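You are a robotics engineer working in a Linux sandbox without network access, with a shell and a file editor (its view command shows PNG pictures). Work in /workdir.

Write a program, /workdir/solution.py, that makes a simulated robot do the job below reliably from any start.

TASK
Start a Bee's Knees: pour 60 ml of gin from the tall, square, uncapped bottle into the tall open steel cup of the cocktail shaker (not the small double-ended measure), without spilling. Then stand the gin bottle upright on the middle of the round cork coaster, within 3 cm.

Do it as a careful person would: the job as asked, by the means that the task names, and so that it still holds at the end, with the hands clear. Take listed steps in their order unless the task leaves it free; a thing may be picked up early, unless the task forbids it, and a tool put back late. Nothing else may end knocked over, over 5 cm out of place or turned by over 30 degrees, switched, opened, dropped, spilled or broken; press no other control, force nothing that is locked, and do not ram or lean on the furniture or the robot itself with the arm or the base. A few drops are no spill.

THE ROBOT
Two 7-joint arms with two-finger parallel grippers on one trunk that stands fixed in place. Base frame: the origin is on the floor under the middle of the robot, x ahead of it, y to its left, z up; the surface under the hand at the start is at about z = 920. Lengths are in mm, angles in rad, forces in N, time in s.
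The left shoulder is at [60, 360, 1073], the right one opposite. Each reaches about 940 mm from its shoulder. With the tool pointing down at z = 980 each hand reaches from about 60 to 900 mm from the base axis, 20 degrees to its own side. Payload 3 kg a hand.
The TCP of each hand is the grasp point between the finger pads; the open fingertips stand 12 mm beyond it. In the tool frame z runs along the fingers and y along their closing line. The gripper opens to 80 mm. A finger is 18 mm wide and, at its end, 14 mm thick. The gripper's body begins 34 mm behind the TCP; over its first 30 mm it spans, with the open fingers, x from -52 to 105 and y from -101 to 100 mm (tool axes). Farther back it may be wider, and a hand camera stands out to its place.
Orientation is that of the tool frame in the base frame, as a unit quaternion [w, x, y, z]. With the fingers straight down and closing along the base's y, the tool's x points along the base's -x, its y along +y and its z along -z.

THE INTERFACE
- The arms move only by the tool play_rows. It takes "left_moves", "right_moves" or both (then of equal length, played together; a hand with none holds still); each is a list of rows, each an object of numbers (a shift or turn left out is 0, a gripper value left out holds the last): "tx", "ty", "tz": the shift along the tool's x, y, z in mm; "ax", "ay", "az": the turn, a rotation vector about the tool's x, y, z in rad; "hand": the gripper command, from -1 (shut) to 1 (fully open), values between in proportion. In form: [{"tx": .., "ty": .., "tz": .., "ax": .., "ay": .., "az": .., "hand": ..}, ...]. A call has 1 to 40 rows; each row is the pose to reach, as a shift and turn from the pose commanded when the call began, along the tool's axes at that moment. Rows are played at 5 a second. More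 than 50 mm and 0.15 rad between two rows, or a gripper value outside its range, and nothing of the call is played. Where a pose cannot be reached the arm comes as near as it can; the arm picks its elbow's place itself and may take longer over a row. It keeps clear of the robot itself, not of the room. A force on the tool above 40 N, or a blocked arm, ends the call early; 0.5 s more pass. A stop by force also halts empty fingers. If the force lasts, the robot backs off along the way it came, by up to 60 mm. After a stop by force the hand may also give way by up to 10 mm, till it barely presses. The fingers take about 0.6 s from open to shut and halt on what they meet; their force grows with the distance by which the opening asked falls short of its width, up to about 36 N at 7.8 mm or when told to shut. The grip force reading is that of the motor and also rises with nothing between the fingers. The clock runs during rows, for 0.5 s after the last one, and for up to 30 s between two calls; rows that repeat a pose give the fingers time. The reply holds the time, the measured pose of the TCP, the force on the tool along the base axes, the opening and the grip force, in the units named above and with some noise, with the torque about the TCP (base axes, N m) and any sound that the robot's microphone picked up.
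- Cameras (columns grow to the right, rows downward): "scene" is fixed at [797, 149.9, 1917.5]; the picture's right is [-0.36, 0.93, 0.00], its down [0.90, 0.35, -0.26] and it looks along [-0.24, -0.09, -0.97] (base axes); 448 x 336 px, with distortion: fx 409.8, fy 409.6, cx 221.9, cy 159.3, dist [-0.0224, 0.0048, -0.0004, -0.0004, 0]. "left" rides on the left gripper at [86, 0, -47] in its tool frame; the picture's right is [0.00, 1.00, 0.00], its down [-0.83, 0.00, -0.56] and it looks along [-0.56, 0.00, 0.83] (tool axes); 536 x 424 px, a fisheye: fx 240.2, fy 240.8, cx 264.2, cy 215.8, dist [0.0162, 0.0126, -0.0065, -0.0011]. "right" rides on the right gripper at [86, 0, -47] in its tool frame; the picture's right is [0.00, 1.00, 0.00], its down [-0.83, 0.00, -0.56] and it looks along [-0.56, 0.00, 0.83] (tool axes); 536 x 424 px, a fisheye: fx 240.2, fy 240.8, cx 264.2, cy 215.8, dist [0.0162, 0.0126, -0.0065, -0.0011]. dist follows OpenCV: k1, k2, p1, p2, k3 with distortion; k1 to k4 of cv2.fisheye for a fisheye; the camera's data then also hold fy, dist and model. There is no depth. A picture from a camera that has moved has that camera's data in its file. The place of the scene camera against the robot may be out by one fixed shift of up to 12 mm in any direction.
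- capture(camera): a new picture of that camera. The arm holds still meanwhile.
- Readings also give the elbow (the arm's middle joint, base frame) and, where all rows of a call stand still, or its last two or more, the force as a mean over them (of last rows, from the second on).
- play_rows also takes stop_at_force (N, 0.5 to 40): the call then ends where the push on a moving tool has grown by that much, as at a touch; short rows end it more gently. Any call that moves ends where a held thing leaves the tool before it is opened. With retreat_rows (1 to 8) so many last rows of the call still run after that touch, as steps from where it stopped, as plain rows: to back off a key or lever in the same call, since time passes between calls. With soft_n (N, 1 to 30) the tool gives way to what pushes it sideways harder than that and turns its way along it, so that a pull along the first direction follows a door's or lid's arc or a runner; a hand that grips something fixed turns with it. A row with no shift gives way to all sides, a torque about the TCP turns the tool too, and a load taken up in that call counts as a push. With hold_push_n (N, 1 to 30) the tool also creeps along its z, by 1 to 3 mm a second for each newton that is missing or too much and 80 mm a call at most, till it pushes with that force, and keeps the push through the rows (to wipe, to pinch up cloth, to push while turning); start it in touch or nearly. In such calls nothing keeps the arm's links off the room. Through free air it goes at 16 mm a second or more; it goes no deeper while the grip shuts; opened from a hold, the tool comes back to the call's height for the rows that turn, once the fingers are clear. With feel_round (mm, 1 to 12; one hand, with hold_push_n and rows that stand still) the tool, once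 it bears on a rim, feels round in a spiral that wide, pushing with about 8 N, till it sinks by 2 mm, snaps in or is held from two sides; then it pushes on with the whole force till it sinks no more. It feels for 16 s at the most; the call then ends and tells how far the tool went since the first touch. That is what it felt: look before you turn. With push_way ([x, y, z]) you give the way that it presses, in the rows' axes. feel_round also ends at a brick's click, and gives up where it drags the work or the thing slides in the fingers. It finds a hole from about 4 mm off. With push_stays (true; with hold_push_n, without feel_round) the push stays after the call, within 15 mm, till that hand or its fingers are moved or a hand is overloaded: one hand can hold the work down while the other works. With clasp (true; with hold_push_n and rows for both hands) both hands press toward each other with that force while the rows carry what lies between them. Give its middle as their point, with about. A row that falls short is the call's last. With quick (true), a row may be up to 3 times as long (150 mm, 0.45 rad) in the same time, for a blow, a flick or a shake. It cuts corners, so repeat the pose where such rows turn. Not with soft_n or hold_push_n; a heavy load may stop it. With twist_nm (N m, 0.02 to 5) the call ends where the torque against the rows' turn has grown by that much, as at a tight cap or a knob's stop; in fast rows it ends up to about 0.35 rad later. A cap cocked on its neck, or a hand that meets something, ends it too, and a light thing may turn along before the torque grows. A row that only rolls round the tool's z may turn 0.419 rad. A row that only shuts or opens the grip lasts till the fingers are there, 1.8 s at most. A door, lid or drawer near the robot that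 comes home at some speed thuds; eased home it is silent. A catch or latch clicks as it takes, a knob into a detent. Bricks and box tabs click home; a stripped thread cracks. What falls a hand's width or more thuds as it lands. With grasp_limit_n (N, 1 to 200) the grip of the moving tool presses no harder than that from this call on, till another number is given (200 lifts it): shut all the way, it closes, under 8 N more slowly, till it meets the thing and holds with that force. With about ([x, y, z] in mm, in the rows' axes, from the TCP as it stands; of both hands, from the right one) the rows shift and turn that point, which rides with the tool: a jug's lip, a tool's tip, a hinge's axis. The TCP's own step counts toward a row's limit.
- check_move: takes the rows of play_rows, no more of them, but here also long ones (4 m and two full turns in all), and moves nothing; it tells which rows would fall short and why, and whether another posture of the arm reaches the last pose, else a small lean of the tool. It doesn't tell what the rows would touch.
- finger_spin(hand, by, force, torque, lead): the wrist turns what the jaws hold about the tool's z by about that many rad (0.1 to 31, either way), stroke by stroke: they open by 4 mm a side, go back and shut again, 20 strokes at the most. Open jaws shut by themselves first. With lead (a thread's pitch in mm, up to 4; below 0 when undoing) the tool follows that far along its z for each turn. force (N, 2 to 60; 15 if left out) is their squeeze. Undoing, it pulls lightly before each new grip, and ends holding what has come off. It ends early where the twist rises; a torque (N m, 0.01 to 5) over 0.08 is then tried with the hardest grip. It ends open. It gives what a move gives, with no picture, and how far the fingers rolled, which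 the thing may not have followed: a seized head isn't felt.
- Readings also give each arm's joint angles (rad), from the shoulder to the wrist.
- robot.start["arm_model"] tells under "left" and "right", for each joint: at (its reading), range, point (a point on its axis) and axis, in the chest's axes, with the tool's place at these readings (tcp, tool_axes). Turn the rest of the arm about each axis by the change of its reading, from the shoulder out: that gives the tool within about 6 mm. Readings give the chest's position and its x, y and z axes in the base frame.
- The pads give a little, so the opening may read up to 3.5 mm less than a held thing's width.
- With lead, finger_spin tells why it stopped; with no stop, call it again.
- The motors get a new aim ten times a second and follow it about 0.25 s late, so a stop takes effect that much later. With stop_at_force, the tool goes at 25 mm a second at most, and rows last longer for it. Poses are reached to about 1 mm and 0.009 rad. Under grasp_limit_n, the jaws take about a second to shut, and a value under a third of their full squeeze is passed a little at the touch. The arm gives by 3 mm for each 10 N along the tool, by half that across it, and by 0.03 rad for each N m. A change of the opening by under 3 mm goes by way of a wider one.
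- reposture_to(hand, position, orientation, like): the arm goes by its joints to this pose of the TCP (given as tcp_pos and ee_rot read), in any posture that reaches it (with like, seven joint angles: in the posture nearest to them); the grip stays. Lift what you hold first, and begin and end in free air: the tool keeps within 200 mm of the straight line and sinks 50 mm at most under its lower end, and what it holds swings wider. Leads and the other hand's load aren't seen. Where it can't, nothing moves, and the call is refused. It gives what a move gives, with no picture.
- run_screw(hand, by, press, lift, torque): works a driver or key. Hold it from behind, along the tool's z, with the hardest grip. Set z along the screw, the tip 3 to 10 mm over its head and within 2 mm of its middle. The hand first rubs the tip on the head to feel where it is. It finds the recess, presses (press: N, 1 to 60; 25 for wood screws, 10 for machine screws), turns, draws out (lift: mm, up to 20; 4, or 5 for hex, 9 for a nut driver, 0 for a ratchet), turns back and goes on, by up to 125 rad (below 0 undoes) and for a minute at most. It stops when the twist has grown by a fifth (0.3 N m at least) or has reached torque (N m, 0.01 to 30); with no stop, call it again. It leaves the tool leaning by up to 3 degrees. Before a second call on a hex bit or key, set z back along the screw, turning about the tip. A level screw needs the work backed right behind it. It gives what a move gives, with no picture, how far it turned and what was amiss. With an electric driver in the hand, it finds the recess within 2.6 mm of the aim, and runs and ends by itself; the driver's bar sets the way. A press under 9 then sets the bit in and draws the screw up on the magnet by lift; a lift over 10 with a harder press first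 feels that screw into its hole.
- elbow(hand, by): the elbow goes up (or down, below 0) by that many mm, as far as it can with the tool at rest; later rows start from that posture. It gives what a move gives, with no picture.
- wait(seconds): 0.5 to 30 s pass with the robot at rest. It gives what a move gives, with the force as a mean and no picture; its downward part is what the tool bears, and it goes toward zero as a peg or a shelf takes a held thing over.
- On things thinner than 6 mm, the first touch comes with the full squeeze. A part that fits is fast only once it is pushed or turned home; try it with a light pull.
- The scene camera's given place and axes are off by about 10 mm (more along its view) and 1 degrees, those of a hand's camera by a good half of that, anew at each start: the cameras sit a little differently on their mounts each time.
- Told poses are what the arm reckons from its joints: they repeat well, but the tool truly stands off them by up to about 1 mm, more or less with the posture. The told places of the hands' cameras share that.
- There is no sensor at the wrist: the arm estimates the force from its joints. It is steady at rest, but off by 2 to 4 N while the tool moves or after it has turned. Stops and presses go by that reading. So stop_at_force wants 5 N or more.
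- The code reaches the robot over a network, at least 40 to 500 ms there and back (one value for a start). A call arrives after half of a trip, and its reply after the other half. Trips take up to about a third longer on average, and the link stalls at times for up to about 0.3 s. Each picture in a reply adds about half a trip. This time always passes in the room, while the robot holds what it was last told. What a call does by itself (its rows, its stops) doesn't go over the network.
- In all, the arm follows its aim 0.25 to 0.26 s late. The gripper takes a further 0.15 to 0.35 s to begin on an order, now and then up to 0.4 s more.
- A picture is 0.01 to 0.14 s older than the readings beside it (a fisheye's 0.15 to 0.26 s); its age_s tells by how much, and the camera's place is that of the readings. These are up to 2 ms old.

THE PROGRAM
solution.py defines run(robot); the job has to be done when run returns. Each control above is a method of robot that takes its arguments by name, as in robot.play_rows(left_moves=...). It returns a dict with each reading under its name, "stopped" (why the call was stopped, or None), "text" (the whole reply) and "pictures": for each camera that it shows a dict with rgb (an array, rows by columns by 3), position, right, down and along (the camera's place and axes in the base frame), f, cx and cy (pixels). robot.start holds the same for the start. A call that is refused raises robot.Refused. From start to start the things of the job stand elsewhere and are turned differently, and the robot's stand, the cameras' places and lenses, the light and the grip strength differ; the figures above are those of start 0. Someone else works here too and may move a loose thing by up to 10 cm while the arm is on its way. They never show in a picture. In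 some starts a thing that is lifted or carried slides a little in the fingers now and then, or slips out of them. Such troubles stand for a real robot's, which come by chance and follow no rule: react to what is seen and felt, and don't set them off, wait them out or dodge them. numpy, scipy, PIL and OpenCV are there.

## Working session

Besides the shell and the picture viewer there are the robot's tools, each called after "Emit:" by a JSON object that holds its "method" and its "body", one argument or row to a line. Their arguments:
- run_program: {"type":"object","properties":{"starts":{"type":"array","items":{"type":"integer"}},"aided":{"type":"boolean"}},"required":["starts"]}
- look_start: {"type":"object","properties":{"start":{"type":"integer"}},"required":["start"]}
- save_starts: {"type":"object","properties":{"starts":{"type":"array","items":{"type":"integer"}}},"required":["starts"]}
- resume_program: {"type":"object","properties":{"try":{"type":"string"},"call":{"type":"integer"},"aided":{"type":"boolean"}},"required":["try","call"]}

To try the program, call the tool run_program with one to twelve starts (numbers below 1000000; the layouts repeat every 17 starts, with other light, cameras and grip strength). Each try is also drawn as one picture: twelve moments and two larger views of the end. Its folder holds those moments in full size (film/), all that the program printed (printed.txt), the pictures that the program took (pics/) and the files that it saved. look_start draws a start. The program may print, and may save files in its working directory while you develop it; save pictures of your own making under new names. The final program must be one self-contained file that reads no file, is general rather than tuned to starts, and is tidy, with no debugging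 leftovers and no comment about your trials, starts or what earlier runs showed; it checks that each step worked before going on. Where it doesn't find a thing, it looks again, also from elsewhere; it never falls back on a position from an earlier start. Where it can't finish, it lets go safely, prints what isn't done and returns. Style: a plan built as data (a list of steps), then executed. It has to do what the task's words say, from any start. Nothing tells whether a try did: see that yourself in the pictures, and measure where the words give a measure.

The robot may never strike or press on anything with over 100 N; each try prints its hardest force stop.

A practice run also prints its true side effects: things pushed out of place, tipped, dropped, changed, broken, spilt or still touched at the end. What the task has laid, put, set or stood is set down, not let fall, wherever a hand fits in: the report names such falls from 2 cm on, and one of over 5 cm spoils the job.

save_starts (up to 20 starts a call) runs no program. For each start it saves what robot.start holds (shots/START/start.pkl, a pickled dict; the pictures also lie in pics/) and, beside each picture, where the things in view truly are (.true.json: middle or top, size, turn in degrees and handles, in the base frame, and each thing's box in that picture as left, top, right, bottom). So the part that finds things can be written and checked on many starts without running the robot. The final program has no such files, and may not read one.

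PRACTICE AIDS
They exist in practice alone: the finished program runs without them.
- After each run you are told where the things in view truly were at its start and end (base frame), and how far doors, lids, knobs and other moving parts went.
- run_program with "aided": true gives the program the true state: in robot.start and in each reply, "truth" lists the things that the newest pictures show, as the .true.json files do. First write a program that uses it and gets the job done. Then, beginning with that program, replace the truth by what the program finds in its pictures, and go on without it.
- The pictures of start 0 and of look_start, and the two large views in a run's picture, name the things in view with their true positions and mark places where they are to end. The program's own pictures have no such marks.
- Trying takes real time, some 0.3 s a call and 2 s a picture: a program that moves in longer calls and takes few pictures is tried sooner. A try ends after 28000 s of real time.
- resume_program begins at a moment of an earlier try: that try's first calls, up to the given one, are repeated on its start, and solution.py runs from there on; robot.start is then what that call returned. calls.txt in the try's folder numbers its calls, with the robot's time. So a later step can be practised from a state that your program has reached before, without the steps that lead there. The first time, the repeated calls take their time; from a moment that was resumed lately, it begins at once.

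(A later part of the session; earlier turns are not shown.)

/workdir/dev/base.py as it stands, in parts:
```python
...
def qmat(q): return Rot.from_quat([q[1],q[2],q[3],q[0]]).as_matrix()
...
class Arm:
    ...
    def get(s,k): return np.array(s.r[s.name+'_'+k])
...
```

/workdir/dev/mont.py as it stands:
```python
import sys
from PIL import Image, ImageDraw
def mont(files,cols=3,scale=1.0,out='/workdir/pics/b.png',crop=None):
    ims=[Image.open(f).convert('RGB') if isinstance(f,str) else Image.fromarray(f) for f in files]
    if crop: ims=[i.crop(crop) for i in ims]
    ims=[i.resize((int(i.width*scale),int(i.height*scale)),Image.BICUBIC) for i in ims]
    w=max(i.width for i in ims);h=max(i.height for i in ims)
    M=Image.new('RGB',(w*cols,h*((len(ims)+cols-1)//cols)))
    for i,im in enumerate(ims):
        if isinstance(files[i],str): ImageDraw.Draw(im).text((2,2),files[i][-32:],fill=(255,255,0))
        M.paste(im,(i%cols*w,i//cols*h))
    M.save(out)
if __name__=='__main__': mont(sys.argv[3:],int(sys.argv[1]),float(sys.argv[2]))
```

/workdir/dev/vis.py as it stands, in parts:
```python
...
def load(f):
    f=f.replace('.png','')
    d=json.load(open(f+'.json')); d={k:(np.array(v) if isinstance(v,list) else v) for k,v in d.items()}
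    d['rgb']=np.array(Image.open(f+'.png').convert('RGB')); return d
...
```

Emit:
{"method": "run_program", "body": {
  "starts": [5,7,11,14],
  "aided": true
}}

```text
start 5: the program ran to its end; ended at 129 s after 78 calls; force stops 0; side effects: none; picture: runs/006_start5/film.png
truly, at the start (base frame, mm): gin bottle middle [787.0, 106.0, 1072.0], turned -29.0 degrees; cocktail shaker middle [524.0, 97.0, 995.0], turned -176.0 degrees; coaster middle [679.0, -97.0, 923.0], turned 157.0 degrees; cocktail glass middle [456.0, -206.0, 979.0], turned -90.0 degrees; coupe glass middle [385.0, -305.0, 979.0], turned -90.0 degrees; jigger middle [515.0, 285.0, 978.0], turned -90.0 degrees
truly, at the end (base frame, mm): gin bottle middle [679.0, -96.0, 1078.0], turned -18.0 degrees; cocktail shaker middle [524.0, 97.0, 995.0], turned -176.0 degrees; coaster middle [679.0, -97.0, 923.0], turned 157.0 degrees; cocktail glass middle [456.0, -206.0, 979.0], turned -90.0 degrees; gin bottle cap middle [680.0, -410.0, 929.0], turned -90.0 degrees; coupe glass middle [385.0, -305.0, 979.0], turned -90.0 degrees; lemon middle [511.0, -445.0, 951.0]; lemon dish middle [520.0, -470.0, 939.0], turned -90.0 degrees; lemon middle [534.0, -494.0, 953.0]; middle bar drawer middle [847.0, -100.0, 771.0], slid to 0.0 (shut 0.0, open 320.0); shaker lid middle [653.0, 260.0, 956.0], turned -90.0 degrees
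truly, parts that move: empty swing-top bottle stopper turns from 0 (shut) to 180 (open) degrees: -0 at the start, -0 to -0 on the way, -0 at the end; empty swing-top bottle bail turns from 0 (shut) to 170 (open) degrees: -0 at the start, -0 to -0 on the way, -0 at the end; empty swing-top bottle lever turns from 0 (shut) to 135 (open) degrees: -0 at the start, -0 to -0 on the way, -0 at the end; middle bar drawer slides from 0 (shut) to 320 (open) mm: 0 at the start, 0 to 0 on the way, 0 at the end
right face 90.0 roll -1.0
back 14.3 inhand [-9.1 -0.5 73.7] 0 w 80.0 0.0 [[524.0, 97.0], [679.0, -97.0]]
[-0.057 -0.015  0.072 -0.004 -0.013 -0.018 -0.023]
in 17.5 inhand [-7.2  0.7  9.6] 0 w 80.0 0.0 [[524.0, 97.0], [679.0, -97.0]]
[-0.057 -0.021  0.085 -0.005 -0.039 -0.032 -0.03 ]
shut 19.1 inhand [-6.8  0.6  9.3] 0 w 74.7 44.9 [[524.0, 97.0], [679.0, -97.0]]
lifted 23.4 inhand [-6.9  0.3  8.7] 1 w 74.7 44.9 [[524.0, 97.0], [679.0, -97.0]]
[-0.111 -0.02   0.137 -0.004 -0.024 -0.03  -0.018]
carried 25.0 inhand [-7.1  0.7  8.8] 0 w 74.7 44.7 [[524.0, 97.0], [679.0, -97.0]]
[ 0.009  0.002 -0.01   0.001  0.008  0.003  0.004]
ref 29.6 inhand [-7.2  0.3  8.8] 1 w 74.7 44.8 [[524.0, 97.0], [679.0, -97.0]]
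pour 81 2 [77.4  80.81 80.81  0.  ] [2.6 0.8 2.6 2.6]
pour 82 2 [77.48 81.8  81.8   0.  ] [2.6 0.9 2.6 2.6]
pour 83 1 [77.64 82.86 82.86  0.  ] [2.6 0.9 1.5 2.7]
pour 83 3 [77.73 83.02 82.85  0.  ] [2.6 0.9 3.6 2.7]
pour 83 8 [77.31 82.72 83.18  0.  ] [2.6 0.9 8.6 2.7]
pour 84 1 [77.81 83.59 83.83  0.08] [2.7 0.9 1.5 2.7]
pour 84 3 [77.25 83.76 83.76  0.08] [2.6 0.9 3.6 2.7]
pour 85 1 [77.64 84.82 84.82  0.  ] [2.7 0.9 1.5 2.8]
poured 117.2 inhand [-6.7 -0.1  8.9] 0 w 74.7 44.9 [[524.0, 97.0], [679.0, -97.0]]
over 120.3 inhand [-6.4  0.2  8.7] 1 w 74.7 45.1 [[524.0, 97.0], [679.0, -97.0]]
stopped in row 10 (right hand): the force on the tool changed by as much as was asked; the commanded pose now lies on the row's line, as far along as the tool got [ 0.185  0.66  -1.198]
end 129.0 inhand [-7.2 -0.3 75.5] 0 w 80.0 0.0 [[524.0, 97.0], [679.0, -97.0]]

start 7: the program crashed; ended at 35 s after 19 calls; force stops 1, the hardest at 62 N; side effects: gin bottle is still touched; picture: runs/006_start7/film.png
truly, at the start (base frame, mm): gin bottle middle [515.0, 93.0, 1072.0], turned -30.0 degrees; cocktail shaker middle [823.0, 147.0, 995.0], turned 158.0 degrees; coaster middle [892.0, -90.0, 923.0], turned -90.0 degrees; cocktail glass middle [506.0, -206.0, 979.0], turned -90.0 degrees; coupe glass middle [435.0, -305.0, 979.0], turned -90.0 degrees; jigger middle [565.0, 285.0, 978.0], turned -90.0 degrees; ice cube middle [666.0, 434.0, 984.0], turned 5.0 degrees; ice cube middle [707.0, 400.0, 986.0], turned -51.0 degrees
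truly, at the end (base frame, mm): gin bottle middle [727.0, -23.0, 1074.0], turned -19.0 degrees; cocktail shaker middle [823.0, 147.0, 995.0], turned 158.0 degrees; coaster middle [892.0, -90.0, 923.0], turned -90.0 degrees; cocktail glass middle [506.0, -206.0, 979.0], turned -90.0 degrees; shaker lid middle [703.0, 260.0, 956.0], turned -90.0 degrees; jigger middle [565.0, 285.0, 978.0], turned -90.0 degrees
right face 3.552713678800501e-15 roll -1.0
back 19.7 inhand [-7.7 -0.6 74.1] 0 w 80.0 0.0 [[823.0, 147.0], [892.0, -90.0]]
[-0.02  -0.013  0.027  0.002 -0.012  0.01   0.005]
in 23.9 inhand [-8.6  0.3  9.5] 0 w 80.0 0.0 [[823.0, 147.0], [892.0, -90.0]]
[-0.03  -0.018  0.039 -0.002 -0.018  0.018  0.004]
shut 26.1 inhand [-8.3  0.   9.5] 0 w 74.8 32.0 [[823.0, 147.0], [892.0, -90.0]]
lifted 30.1 inhand [-151.4    0.1    8.7] 0 w 26.9 32.1 [[823.0, 147.0], [892.0, -90.0]]
[-0.054 -0.016  0.064 -0.002 -0.011  0.011 -0.003]
carried 32.5 inhand [-154.8    0.6  -10. ] 7 w 26.2 32.9 [[823.0, 147.0], [892.0, -90.0]]
Traceback (most recent call last):
  File "solution.py", line 536, in run
    try: go(robot)
         ~~^^^^^^^
  File "solution.py", line 564, in go
    h.move(*h.model.pose(p.at)); print(h.q-p.at); h.take_posture(p.at); h.rest(1); tr('ref')
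    ~~~~~~^^^^^^^^^^^^^^^^^^^^^
  File "solution.py", line 483, in move
    raise Trouble(f"the {self.name} hand did not arrive: {stopped or 'out of reach'}")
<run_path>.Trouble: the right hand did not arrive: stopped in row 4 (right hand): the force on the tool passed its limit at 62 N (the readings are from after the stop); the commanded pose is now the measured one

start 11: the program crashed; ended at 128 s after 68 calls; force stops 0; side effects: gin bottle is still touched; picture: runs/006_start11/film.png
truly, at the start (base frame, mm): gin bottle middle [519.0, 36.0, 1072.0], turned 173.0 degrees; cocktail shaker middle [777.0, 143.0, 995.0], turned -101.0 degrees; coaster middle [805.0, -136.0, 923.0], turned -10.0 degrees; jigger middle [515.0, 285.0, 978.0], turned -90.0 degrees; cocktail glass middle [456.0, -206.0, 979.0], turned -90.0 degrees; coupe glass middle [385.0, -305.0, 979.0], turned -90.0 degrees; shaker lid middle [653.0, 260.0, 956.0], turned -90.0 degrees; ice cube middle [657.0, 400.0, 986.0], turned -51.0 degrees; ice cube middle [616.0, 434.0, 984.0], turned 5.0 degrees; ice cube middle [595.0, 418.0, 962.0], turned 93.0 degrees; ice cube middle [658.0, 432.0, 986.0], turned -23.0 degrees; ice cube middle [682.0, 416.0, 986.0], turned -125.0 degrees; ice cube middle [648.0, 397.0, 961.0], turned -167.0 degrees; ice cube middle [628.0, 418.0, 961.0], turned 121.0 degrees; ice cube middle [579.0, 451.0, 962.0], turned -159.0 degrees; ice cube middle [610.0, 466.0, 976.0], turned 50.0 degrees
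truly, at the end (base frame, mm): gin bottle middle [714.0, -7.0, 1074.0], turned 155.0 degrees; cocktail shaker middle [777.0, 143.0, 995.0], turned -101.0 degrees; coaster middle [805.0, -136.0, 923.0], turned -10.0 degrees; shaker lid middle [653.0, 260.0, 956.0], turned -90.0 degrees; cocktail glass middle [456.0, -206.0, 979.0], turned -90.0 degrees; jigger middle [515.0, 285.0, 978.0], turned -90.0 degrees; ice cube middle [657.0, 400.0, 986.0], turned -51.0 degrees; ice cube middle [648.0, 397.0, 961.0], turned -167.0 degrees; ice cube middle [682.0, 416.0, 986.0], turned -125.0 degrees; gin bottle cap middle [680.0, -410.0, 929.0], turned -90.0 degrees; ice cube middle [628.0, 418.0, 961.0], turned 121.0 degrees; ice cube middle [658.0, 432.0, 986.0], turned -23.0 degrees
right face 180.0 roll -1.0
back 16.6 inhand [-8.1 -0.3 74.7] 0 w 79.9 0.1 [[777.0, 143.0], [805.0, -136.0]]
[ 0.016 -0.001 -0.015 -0.     0.005  0.001 -0.001]
in 20.5 inhand [-8.   0.1  7.8] 0 w 79.9 0.0 [[777.0, 143.0], [805.0, -136.0]]
[ 0.004 -0.001 -0.009  0.    -0.005 -0.009  0.003]
shut 22.3 inhand [-8.2  0.2  8. ] 0 w 74.8 43.9 [[777.0, 143.0], [805.0, -136.0]]
lifted 25.7 inhand [-8.4  0.4  8.1] 0 w 74.8 44.1 [[777.0, 143.0], [805.0, -136.0]]
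[-0.02  -0.001  0.018  0.003 -0.004 -0.007  0.006]
carried 28.3 inhand [-7.7  0.1  8.5] 0 w 74.8 44.3 [[777.0, 143.0], [805.0, -136.0]]
[-0.02  -0.002  0.024 -0.    -0.006  0.009 -0.005]
ref 34.0 inhand [-8.1 -0.2  8. ] 0 w 74.8 44.1 [[777.0, 143.0], [805.0, -136.0]]
pour 81 2 [77.66 80.9  81.02  0.  ] [3.1 0.9 2.7 2.9]
pour 82 2 [77.23 81.83 81.83  0.  ] [3.  1.  2.7 2.8]
pour 83 1 [77.26 82.76 83.    2.43] [3.1 1.  1.7 2.9]
pour 83 3 [78.19 82.78 82.78  3.32] [3.  1.  3.7 2.9]
pour 83 8 [78.46 82.91 82.91  3.49] [3.  1.  8.7 2.9]
pour 84 1 [78.47 83.75 83.68  3.73] [3.  1.  1.8 2.8]
pour 84 3 [78.29 84.02 83.89  3.82] [3.1 1.1 3.7 2.8]
Traceback (most recent call last):
  File "solution.py", line 536, in run
    try: go(robot)
         ~~^^^^^^^
  File "solution.py", line 571, in go
    h.take_posture(p.at); t4=link.readings['time']; h.rest(1)
    ~~~~~~~~~~~~~~^^^^^^
  File "solution.py", line 491, in take_posture
    raise Trouble(f"the {self.name} arm did not take its posture: {reply['stopped']}")
<run_path>.Trouble: the right arm did not take its posture: None

start 14: the program ran to its end; ended at 140 s after 79 calls; force stops 0; side effects: none; picture: runs/006_start14/film.png
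truly, at the start (base frame, mm): gin bottle middle [564.0, 8.0, 1072.0], turned -162.0 degrees; cocktail shaker middle [424.0, -99.0, 995.0], turned 96.0 degrees; coaster middle [277.0, 121.0, 923.0], turned 21.0 degrees; gin bottle cap middle [520.0, 310.0, 929.0], turned 90.0 degrees
truly, at the end (base frame, mm): gin bottle middle [276.0, 122.0, 1078.0], turned 138.0 degrees; cocktail shaker middle [424.0, -99.0, 995.0], turned 96.0 degrees; coaster middle [277.0, 121.0, 923.0], turned 21.0 degrees; gin bottle cap middle [520.0, 310.0, 929.0], turned 90.0 degrees; honey syrup bottle lever middle [360.0, -839.0, 1072.0], turned to 25.0 degrees (shut 0.0, open 135.0); honey syrup bottle bail middle [368.0, -848.0, 1050.0], turned to 160.2 degrees (shut 0.0, open 170.0); lemon middle [688.0, 345.0, 951.0]; lemon middle [665.0, 394.0, 953.0]; lemon dish middle [680.0, 370.0, 939.0], turned 90.0 degrees; cocktail glass middle [744.0, 106.0, 979.0], turned 90.0 degrees; honey syrup bottle stopper middle [378.0, -857.0, 1034.0], turned to -63.8 degrees (shut 0.0, open 180.0); lemon reamer middle [555.0, 525.0, 951.0], turned -90.0 degrees
truly, parts that move: empty swing-top bottle stopper turns from 0 (shut) to 180 (open) degrees: -0 at the start, -0 to -0 on the way, -0 at the end; empty swing-top bottle bail turns from 0 (shut) to 170 (open) degrees: -0 at the start, -0 to -0 on the way, -0 at the end; empty swing-top bottle lever turns from 0 (shut) to 135 (open) degrees: -0 at the start, -0 to -0 on the way, -0 at the end; honey syrup bottle stopper turns from 0 (shut) to 180 (open) degrees: -63.8 at the start, -63.8 to -63.8 on the way, -63.8 at the end; honey syrup bottle lever turns from 0 (shut) to 135 (open) degrees: 25 at the start, 25 to 25 on the way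, 25 at the end; honey syrup bottle bail turns from 0 (shut) to 170 (open) degrees: 160.2 at the start, 160.2 to 160.2 on the way, 160.2 at the end
left face 90.0 roll 1.0
back 15.3 inhand [-8.4 -0.6 73.9] 0 w 80.0 0.1 [[424.0, -99.0], [277.0, 121.0]]
[-0.028 -0.002  0.03   0.003  0.005 -0.001 -0.002]
in 18.8 inhand [-7.1  0.9  9.2] 0 w 80.0 0.0 [[424.0, -99.0], [277.0, 121.0]]
[-0.029  0.002  0.03  -0.001  0.002 -0.002 -0.003]
shut 20.7 inhand [-7.6  0.3  9.4] 0 w 74.8 28.1 [[424.0, -99.0], [277.0, 121.0]]
lifted 24.3 inhand [-7.1  0.7  9. ] 0 w 74.8 28.2 [[424.0, -99.0], [277.0, 121.0]]
[-0.021  0.     0.023 -0.     0.009  0.    -0.007]
carried 25.9 inhand [-7.3 -0.1  9.2] 0 w 74.8 28.0 [[424.0, -99.0], [277.0, 121.0]]
[-0.152  0.013  0.164 -0.004 -0.027 -0.03  -0.004]
ref 31.3 inhand [-7.2  0.2  9.3] 0 w 74.8 28.0 [[424.0, -99.0], [277.0, 121.0]]
pour 81 2 [77.4  80.68 80.75  0.24] [3.  0.9 2.7 2.8]
pour 82 2 [77.4  81.54 81.87  0.11] [2.9 1.  2.7 2.8]
pour 83 1 [77.5  82.62 83.02  0.  ] [3.  1.  1.6 2.9]
pour 83 3 [77.24 82.7  83.02  0.11] [3.  1.  3.7 2.8]
pour 83 8 [77.41 82.7  82.94  0.  ] [3.  1.  8.6 2.8]
pour 84 1 [77.4  83.6  83.84  0.  ] [3.  1.  1.7 2.8]
pour 84 3 [77.41 83.76 83.76  0.24] [3.  1.  3.7 2.8]
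pour 85 1 [77.16 84.56 84.97  0.23] [2.9 1.1 1.7 2.9]
poured 125.5 inhand [-16.6   0.4   9.4] 0 w 74.8 28.0 [[424.0, -99.0], [277.0, 121.0]]
over 131.5 inhand [-16.4  -0.3   9.4] 0 w 74.8 28.2 [[424.0, -99.0], [277.0, 121.0]]
stopped in row 6 (left hand): the force on the tool changed by as much as was asked; the commanded pose now lies on the row's line, as far along as the tool got [-0.22   1.012  8.001]
end 139.4 inhand [-8.1  1.1 73.6] 0 w 80.0 0.0 [[424.0, -99.0], [277.0, 121.0]]
```

```bash
cd /workdir; for s in 5 7 11 14; do echo == $s; sed 's/  */ /g' runs/006_start$s/printed.txt | cut -c1-250; done
```

```text
== 5
right face 90.0 roll -1.0
back 14.3 inhand [-9.1 -0.5 73.7] 0 w 80.0 0.0 [[524.0, 97.0], [679.0, -97.0]]
[-0.057 -0.015 0.072 -0.004 -0.013 -0.018 -0.023]
in 17.5 inhand [-7.2 0.7 9.6] 0 w 80.0 0.0 [[524.0, 97.0], [679.0, -97.0]]
[-0.057 -0.021 0.085 -0.005 -0.039 -0.032 -0.03 ]
shut 19.1 inhand [-6.8 0.6 9.3] 0 w 74.7 44.9 [[524.0, 97.0], [679.0, -97.0]]
lifted 23.4 inhand [-6.9 0.3 8.7] 1 w 74.7 44.9 [[524.0, 97.0], [679.0, -97.0]]
[-0.111 -0.02 0.137 -0.004 -0.024 -0.03 -0.018]
carried 25.0 inhand [-7.1 0.7 8.8] 0 w 74.7 44.7 [[524.0, 97.0], [679.0, -97.0]]
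[ 0.009 0.002 -0.01 0.001 0.008 0.003 0.004]
ref 29.6 inhand [-7.2 0.3 8.8] 1 w 74.7 44.8 [[524.0, 97.0], [679.0, -97.0]]
pour 81 2 [77.4 80.81 80.81 0. ] [2.6 0.8 2.6 2.6]
pour 82 2 [77.48 81.8 81.8 0. ] [2.6 0.9 2.6 2.6]
pour 83 1 [77.64 82.86 82.86 0. ] [2.6 0.9 1.5 2.7]
pour 83 3 [77.73 83.02 82.85 0. ] [2.6 0.9 3.6 2.7]
pour 83 8 [77.31 82.72 83.18 0. ] [2.6 0.9 8.6 2.7]
pour 84 1 [77.81 83.59 83.83 0.08] [2.7 0.9 1.5 2.7]
pour 84 3 [77.25 83.76 83.76 0.08] [2.6 0.9 3.6 2.7]
pour 85 1 [77.64 84.82 84.82 0. ] [2.7 0.9 1.5 2.8]
poured 117.2 inhand [-6.7 -0.1 8.9] 0 w 74.7 44.9 [[524.0, 97.0], [679.0, -97.0]]
over 120.3 inhand [-6.4 0.2 8.7] 1 w 74.7 45.1 [[524.0, 97.0], [679.0, -97.0]]
stopped in row 10 (right hand): the force on the tool changed by as much as was asked; the commanded pose now lies on the row's line, as far along as the tool got [ 0.185 0.66 -1.198]
end 129.0 inhand [-7.2 -0.3 75.5] 0 w 80.0 0.0 [[524.0, 97.0], [679.0, -97.0]]
== 7
right face 3.552713678800501e-15 roll -1.0
back 19.7 inhand [-7.7 -0.6 74.1] 0 w 80.0 0.0 [[823.0, 147.0], [892.0, -90.0]]
[-0.02 -0.013 0.027 0.002 -0.012 0.01 0.005]
in 23.9 inhand [-8.6 0.3 9.5] 0 w 80.0 0.0 [[823.0, 147.0], [892.0, -90.0]]
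[-0.03 -0.018 0.039 -0.002 -0.018 0.018 0.004]
shut 26.1 inhand [-8.3 0. 9.5] 0 w 74.8 32.0 [[823.0, 147.0], [892.0, -90.0]]
lifted 30.1 inhand [-151.4 0.1 8.7] 0 w 26.9 32.1 [[823.0, 147.0], [892.0, -90.0]]
[-0.054 -0.016 0.064 -0.002 -0.011 0.011 -0.003]
carried 32.5 inhand [-154.8 0.6 -10. ] 7 w 26.2 32.9 [[823.0, 147.0], [892.0, -90.0]]
Traceback (most recent call last):
 File "solution.py", line 536, in run
 try: go(robot)
 ~~^^^^^^^
 File "solution.py", line 564, in go
 h.move(*h.model.pose(p.at)); print(h.q-p.at); h.take_posture(p.at); h.rest(1); tr('ref')
 ~~~~~~^^^^^^^^^^^^^^^^^^^^^
 File "solution.py", line 483, in move
 raise Trouble(f"the {self.name} hand did not arrive: {stopped or 'out of reach'}")
<run_path>.Trouble: the right hand did not arrive: stopped in row 4 (right hand): the force on the tool passed its limit at 62 N (the readings are from after the stop); the commanded pose is now the measured one
== 11
right face 180.0 roll -1.0
back 16.6 inhand [-8.1 -0.3 74.7] 0 w 79.9 0.1 [[777.0, 143.0], [805.0, -136.0]]
[ 0.016 -0.001 -0.015 -0. 0.005 0.001 -0.001]
in 20.5 inhand [-8. 0.1 7.8] 0 w 79.9 0.0 [[777.0, 143.0], [805.0, -136.0]]
[ 0.004 -0.001 -0.009 0. -0.005 -0.009 0.003]
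shut 22.3 inhand [-8.2 0.2 8. ] 0 w 74.8 43.9 [[777.0, 143.0], [805.0, -136.0]]
lifted 25.7 inhand [-8.4 0.4 8.1] 0 w 74.8 44.1 [[777.0, 143.0], [805.0, -136.0]]
[-0.02 -0.001 0.018 0.003 -0.004 -0.007 0.006]
carried 28.3 inhand [-7.7 0.1 8.5] 0 w 74.8 44.3 [[777.0, 143.0], [805.0, -136.0]]
[-0.02 -0.002 0.024 -0. -0.006 0.009 -0.005]
ref 34.0 inhand [-8.1 -0.2 8. ] 0 w 74.8 44.1 [[777.0, 143.0], [805.0, -136.0]]
pour 81 2 [77.66 80.9 81.02 0. ] [3.1 0.9 2.7 2.9]
pour 82 2 [77.23 81.83 81.83 0. ] [3. 1. 2.7 2.8]
pour 83 1 [77.26 82.76 83. 2.43] [3.1 1. 1.7 2.9]
pour 83 3 [78.19 82.78 82.78 3.32] [3. 1. 3.7 2.9]
pour 83 8 [78.46 82.91 82.91 3.49] [3. 1. 8.7 2.9]
pour 84 1 [78.47 83.75 83.68 3.73] [3. 1. 1.8 2.8]
pour 84 3 [78.29 84.02 83.89 3.82] [3.1 1.1 3.7 2.8]
Traceback (most recent call last):
 File "solution.py", line 536, in run
 try: go(robot)
 ~~^^^^^^^
 File "solution.py", line 571, in go
 h.take_posture(p.at); t4=link.readings['time']; h.rest(1)
 ~~~~~~~~~~~~~~^^^^^^
 File "solution.py", line 491, in take_posture
 raise Trouble(f"the {self.name} arm did not take its posture: {reply['stopped']}")
<run_path>.Trouble: the right arm did not take its posture: None
== 14
left face 90.0 roll 1.0
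back 15.3 inhand [-8.4 -0.6 73.9] 0 w 80.0 0.1 [[424.0, -99.0], [277.0, 121.0]]
[-0.028 -0.002 0.03 0.003 0.005 -0.001 -0.002]
in 18.8 inhand [-7.1 0.9 9.2] 0 w 80.0 0.0 [[424.0, -99.0], [277.0, 121.0]]
[-0.029 0.002 0.03 -0.001 0.002 -0.002 -0.003]
shut 20.7 inhand [-7.6 0.3 9.4] 0 w 74.8 28.1 [[424.0, -99.0], [277.0, 121.0]]
lifted 24.3 inhand [-7.1 0.7 9. ] 0 w 74.8 28.2 [[424.0, -99.0], [277.0, 121.0]]
[-0.021 0. 0.023 -0. 0.009 0. -0.007]
carried 25.9 inhand [-7.3 -0.1 9.2] 0 w 74.8 28.0 [[424.0, -99.0], [277.0, 121.0]]
[-0.152 0.013 0.164 -0.004 -0.027 -0.03 -0.004]
ref 31.3 inhand [-7.2 0.2 9.3] 0 w 74.8 28.0 [[424.0, -99.0], [277.0, 121.0]]
pour 81 2 [77.4 80.68 80.75 0.24] [3. 0.9 2.7 2.8]
pour 82 2 [77.4 81.54 81.87 0.11] [2.9 1. 2.7 2.8]
pour 83 1 [77.5 82.62 83.02 0. ] [3. 1. 1.6 2.9]
pour 83 3 [77.24 82.7 83.02 0.11] [3. 1. 3.7 2.8]
pour 83 8 [77.41 82.7 82.94 0. ] [3. 1. 8.6 2.8]
pour 84 1 [77.4 83.6 83.84 0. ] [3. 1. 1.7 2.8]
pour 84 3 [77.41 83.76 83.76 0.24] [3. 1. 3.7 2.8]
pour 85 1 [77.16 84.56 84.97 0.23] [2.9 1.1 1.7 2.9]
poured 125.5 inhand [-16.6 0.4 9.4] 0 w 74.8 28.0 [[424.0, -99.0], [277.0, 121.0]]
over 131.5 inhand [-16.4 -0.3 9.4] 0 w 74.8 28.2 [[424.0, -99.0], [277.0, 121.0]]
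stopped in row 6 (left hand): the force on the tool changed by as much as was asked; the commanded pose now lies on the row's line, as far along as the tool got [-0.22 1.012 8.001]
end 139.4 inhand [-8.1 1.1 73.6] 0 w 80.0 0.0 [[424.0, -99.0], [277.0, 121.0]]
```

```bash
cd /workdir/dev; cat > inhand.py <<'E'
import pickle,sys,numpy as np
from base import qmat
np.set_printoptions(linewidth=200,suppress=True,precision=1)
for f in sys.argv[1:]:
    log=pickle.load(open(f+'/log.pkl','rb')); R={}; last=None; print(f); prev=''
    for i,(n,kw,r) in enumerate(log):
        R.update(r)
        t=[t for t in r.get('truth',[]) if t['name']=='gin bottle']
        for h in ('left','right'):
            if R[h+'_grip_force']>5 and t:
                M=qmat(R[h+'_ee_rot']); v=(np.array(t[0]['centre'])-R[h+'_tcp_pos'])@M
                line=f"  {i} {n} t {R['time']} in {v} tilt {t[0].get('tilt')} hand {np.degrees(np.arccos(min(1,M[2,0]))):.1f} foot {t[0].get('foot_top_z')} F {R[h+'_force']} T {R[h+'_ft_torque']} w {R[h+'_width']} {r['stopped'] or ''}"
                if last is None or np.abs(v-last).max()>2.5: print(prev); print(line); last=v
                prev=line
        for k in r:
            if 'sound' in k or 'hear' in k or 'micro' in k: print(i,k,r[k])
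E
python3 inhand.py ../runs/006_start{7,11,14} | head -60
```

```text
../runs/006_start7

  12 play_rows t 26.1 in [-8.3  0.   9.5] tilt 0 hand 0.3 foot [920.0, 1224.0] F [8.6, -7.1, -2.4] T [0.09, -0.08, 0.05] w 74.8 
  13 capture t 26.1 in [-8.3  0.   9.5] tilt 0 hand 0.3 foot [920.0, 1224.0] F [8.6, -7.1, -2.4] T [0.09, -0.08, 0.05] w 74.8 
  14 play_rows t 30.1 in [-151.4   -0.7    8.2] tilt 0 hand 0.4 foot [956.0, 1260.0] F [9.7, -7.5, -16.0] T [0.32, 0.06, 0.08] w 26.9 
  15 capture t 30.1 in [-151.4    0.1    8.7] tilt 0 hand 0.4 foot [956.0, 1260.0] F [9.7, -7.5, -16.0] T [0.32, 0.06, 0.08] w 26.9 
  16 reposture_to t 32.5 in [-154.8   -0.    16. ] tilt 3 hand 0.2 foot [951.0, 1259.0] F [9.8, -7.5, -16.9] T [0.26, 0.06, 0.31] w 26.2 
  16 reposture_to t 32.5 in [-154.8   -0.    16. ] tilt 3 hand 0.2 foot [951.0, 1259.0] F [9.8, -7.5, -16.9] T [0.26, 0.06, 0.31] w 26.2 
  17 capture t 32.5 in [-154.8    0.6  -10. ] tilt 7 hand 0.2 foot [949.0, 1260.0] F [9.8, -7.5, -16.9] T [0.26, 0.06, 0.31] w 26.2 
  17 capture t 32.5 in [-154.8    0.6  -10. ] tilt 7 hand 0.2 foot [949.0, 1260.0] F [9.8, -7.5, -16.9] T [0.26, 0.06, 0.31] w 26.2 
  18 capture t 32.5 in [-156.8    0.3   12.8] tilt 2 hand 0.2 foot [949.0, 1256.0] F [9.8, -7.5, -16.9] T [0.26, 0.06, 0.31] w 26.2 
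  18 capture t 32.5 in [-156.8    0.3   12.8] tilt 2 hand 0.2 foot [949.0, 1256.0] F [9.8, -7.5, -16.9] T [0.26, 0.06, 0.31] w 26.2 
  19 play_rows t 35.3 in [-155.1    9.1   -1.6] tilt 4 hand 1.4 foot [919.0, 1229.0] F [5.7, -7.0, -6.4] T [0.09, 0.09, 0.07] w 27.1 stopped in row 4 (right hand): the force on the tool passed its limit at 62 N (the readings are from after the stop); the commanded pose is now the measured one
../runs/006_start11

  12 play_rows t 22.3 in [-8.2  0.2  8. ] tilt 0 hand 0.1 foot [920.0, 1224.0] F [-1.5, -1.3, 1.1] T [0.22, 0.09, 0.8] w 74.8 
  22 capture t 34.0 in [-8.1 -0.2  8. ] tilt 0 hand 0.1 foot [930.0, 1234.0] F [-1.2, -0.4, -11.8] T [0.54, 0.34, 0.75] w 74.8 
  23 reposture_to t 37.1 in [-14.9   0.1   8. ] tilt 77 hand 77.7 foot [1015.0, 1158.0] F [-2.2, -0.2, -13.3] T [0.65, -0.13, 0.52] w 74.8 
  34 capture t 56.5 in [-15.8   0.5   8.8] tilt 1 hand 0.0 foot [922.0, 1228.0] F [-1.9, -1.0, -11.7] T [0.47, 0.26, 0.85] w 74.8 
  35 reposture_to t 59.6 in [-20.8  -0.7   8.1] tilt 77 hand 77.3 foot [1014.0, 1157.0] F [-2.7, 1.3, -11.2] T [1.06, 0.08, 0.56] w 74.8 
  40 capture t 66.9 in [-21.5   0.6   8.4] tilt 3 hand 2.4 foot [919.0, 1228.0] F [-4.0, -5.9, -3.1] T [0.0, 0.19, 0.63] w 74.5 
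  41 reposture_to t 69.9 in [-24.5  -0.9   9.3] tilt 77 hand 78.2 foot [1014.0, 1155.0] F [-2.7, 1.7, -11.7] T [0.88, -0.23, 0.33] w 74.8 
  59 reposture_to t 109.9 in [-26.4  -0.6   9.3] tilt 77 hand 78.3 foot [1013.0, 1155.0] F [-1.3, 1.0, -10.1] T [1.15, 0.16, 0.32] w 74.8 
  60 reposture_to t 111.0 in [-27.1  -0.4   9.2] tilt 83 hand 84.0 foot [1031.0, 1143.0] F [-1.4, 2.8, -10.1] T [0.91, 0.19, 0.16] w 74.8 
../runs/006_start14

  11 play_rows t 20.7 in [-7.6  0.3  9.4] tilt 0 hand 0.0 foot [920.0, 1224.0] F [-4.2, 0.3, -3.6] T [-0.42, 0.27, 0.16] w 74.8 
  30 wait t 49.0 in [-8.7  1.   8.9] tilt 81 hand 81.9 foot [1025.0, 1150.0] F [-0.3, 0.1, -15.6] T [-0.07, 0.84, -0.02] w 75.0 
  31 reposture_to t 51.8 in [-10.4   0.4   9.2] tilt 1 hand 0.8 foot [927.0, 1232.0] F [-3.3, 0.6, -16.3] T [-0.19, 0.36, 0.32] w 74.8 
  49 reposture_to t 91.2 in [-12.7   0.5   9.8] tilt 1 hand 1.0 foot [924.0, 1230.0] F [-5.5, 1.7, -15.5] T [-0.22, 0.34, 0.32] w 74.8 
  50 wait t 92.9 in [-13.2  -0.2   9. ] tilt 0 hand 0.0 foot [924.0, 1229.0] F [-3.2, 0.6, -15.9] T [-0.26, 0.29, 0.18] w 74.8 
  67 reposture_to t 123.9 in [-15.6   0.2   9. ] tilt 1 hand 1.3 foot [921.0, 1226.0] F [-4.1, 0.8, -15.9] T [-0.42, 0.48, 0.23] w 74.8 
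  68 wait t 125.5 in [-16.6   0.4   9.4] tilt 0 hand 0.2 foot [921.0, 1226.0] F [-4.7, 0.5, -15.6] T [-0.23, 0.29, 0.26] w 74.8 
```

View /workdir/runs/006_start7/film.png

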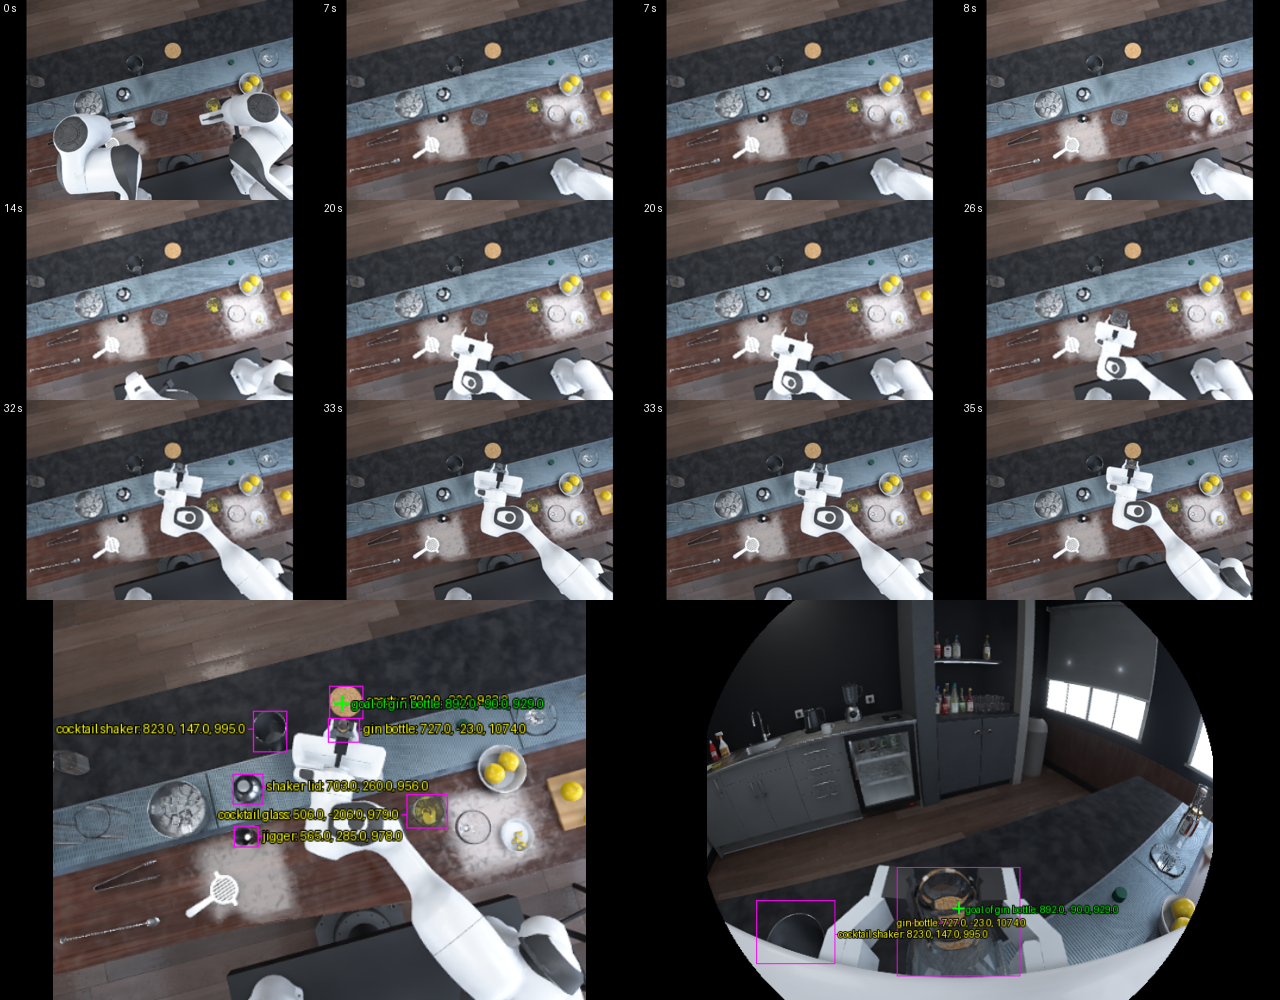

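```bash
cd /workdir; A=($(ls runs/006_start5/pics/*right.png)); B=($(ls runs/006_start11/pics/*right.png)); C=($(ls runs/006_start14/pics/*left.png)); python3 dev/mont.py 3 1 ${A[1]} ${A[6]} ${A[10]} ${B[1]} ${B[6]} ${B[10]} ${C[1]} ${C[6]} ${C[10]}
```

```text
(no output)
```

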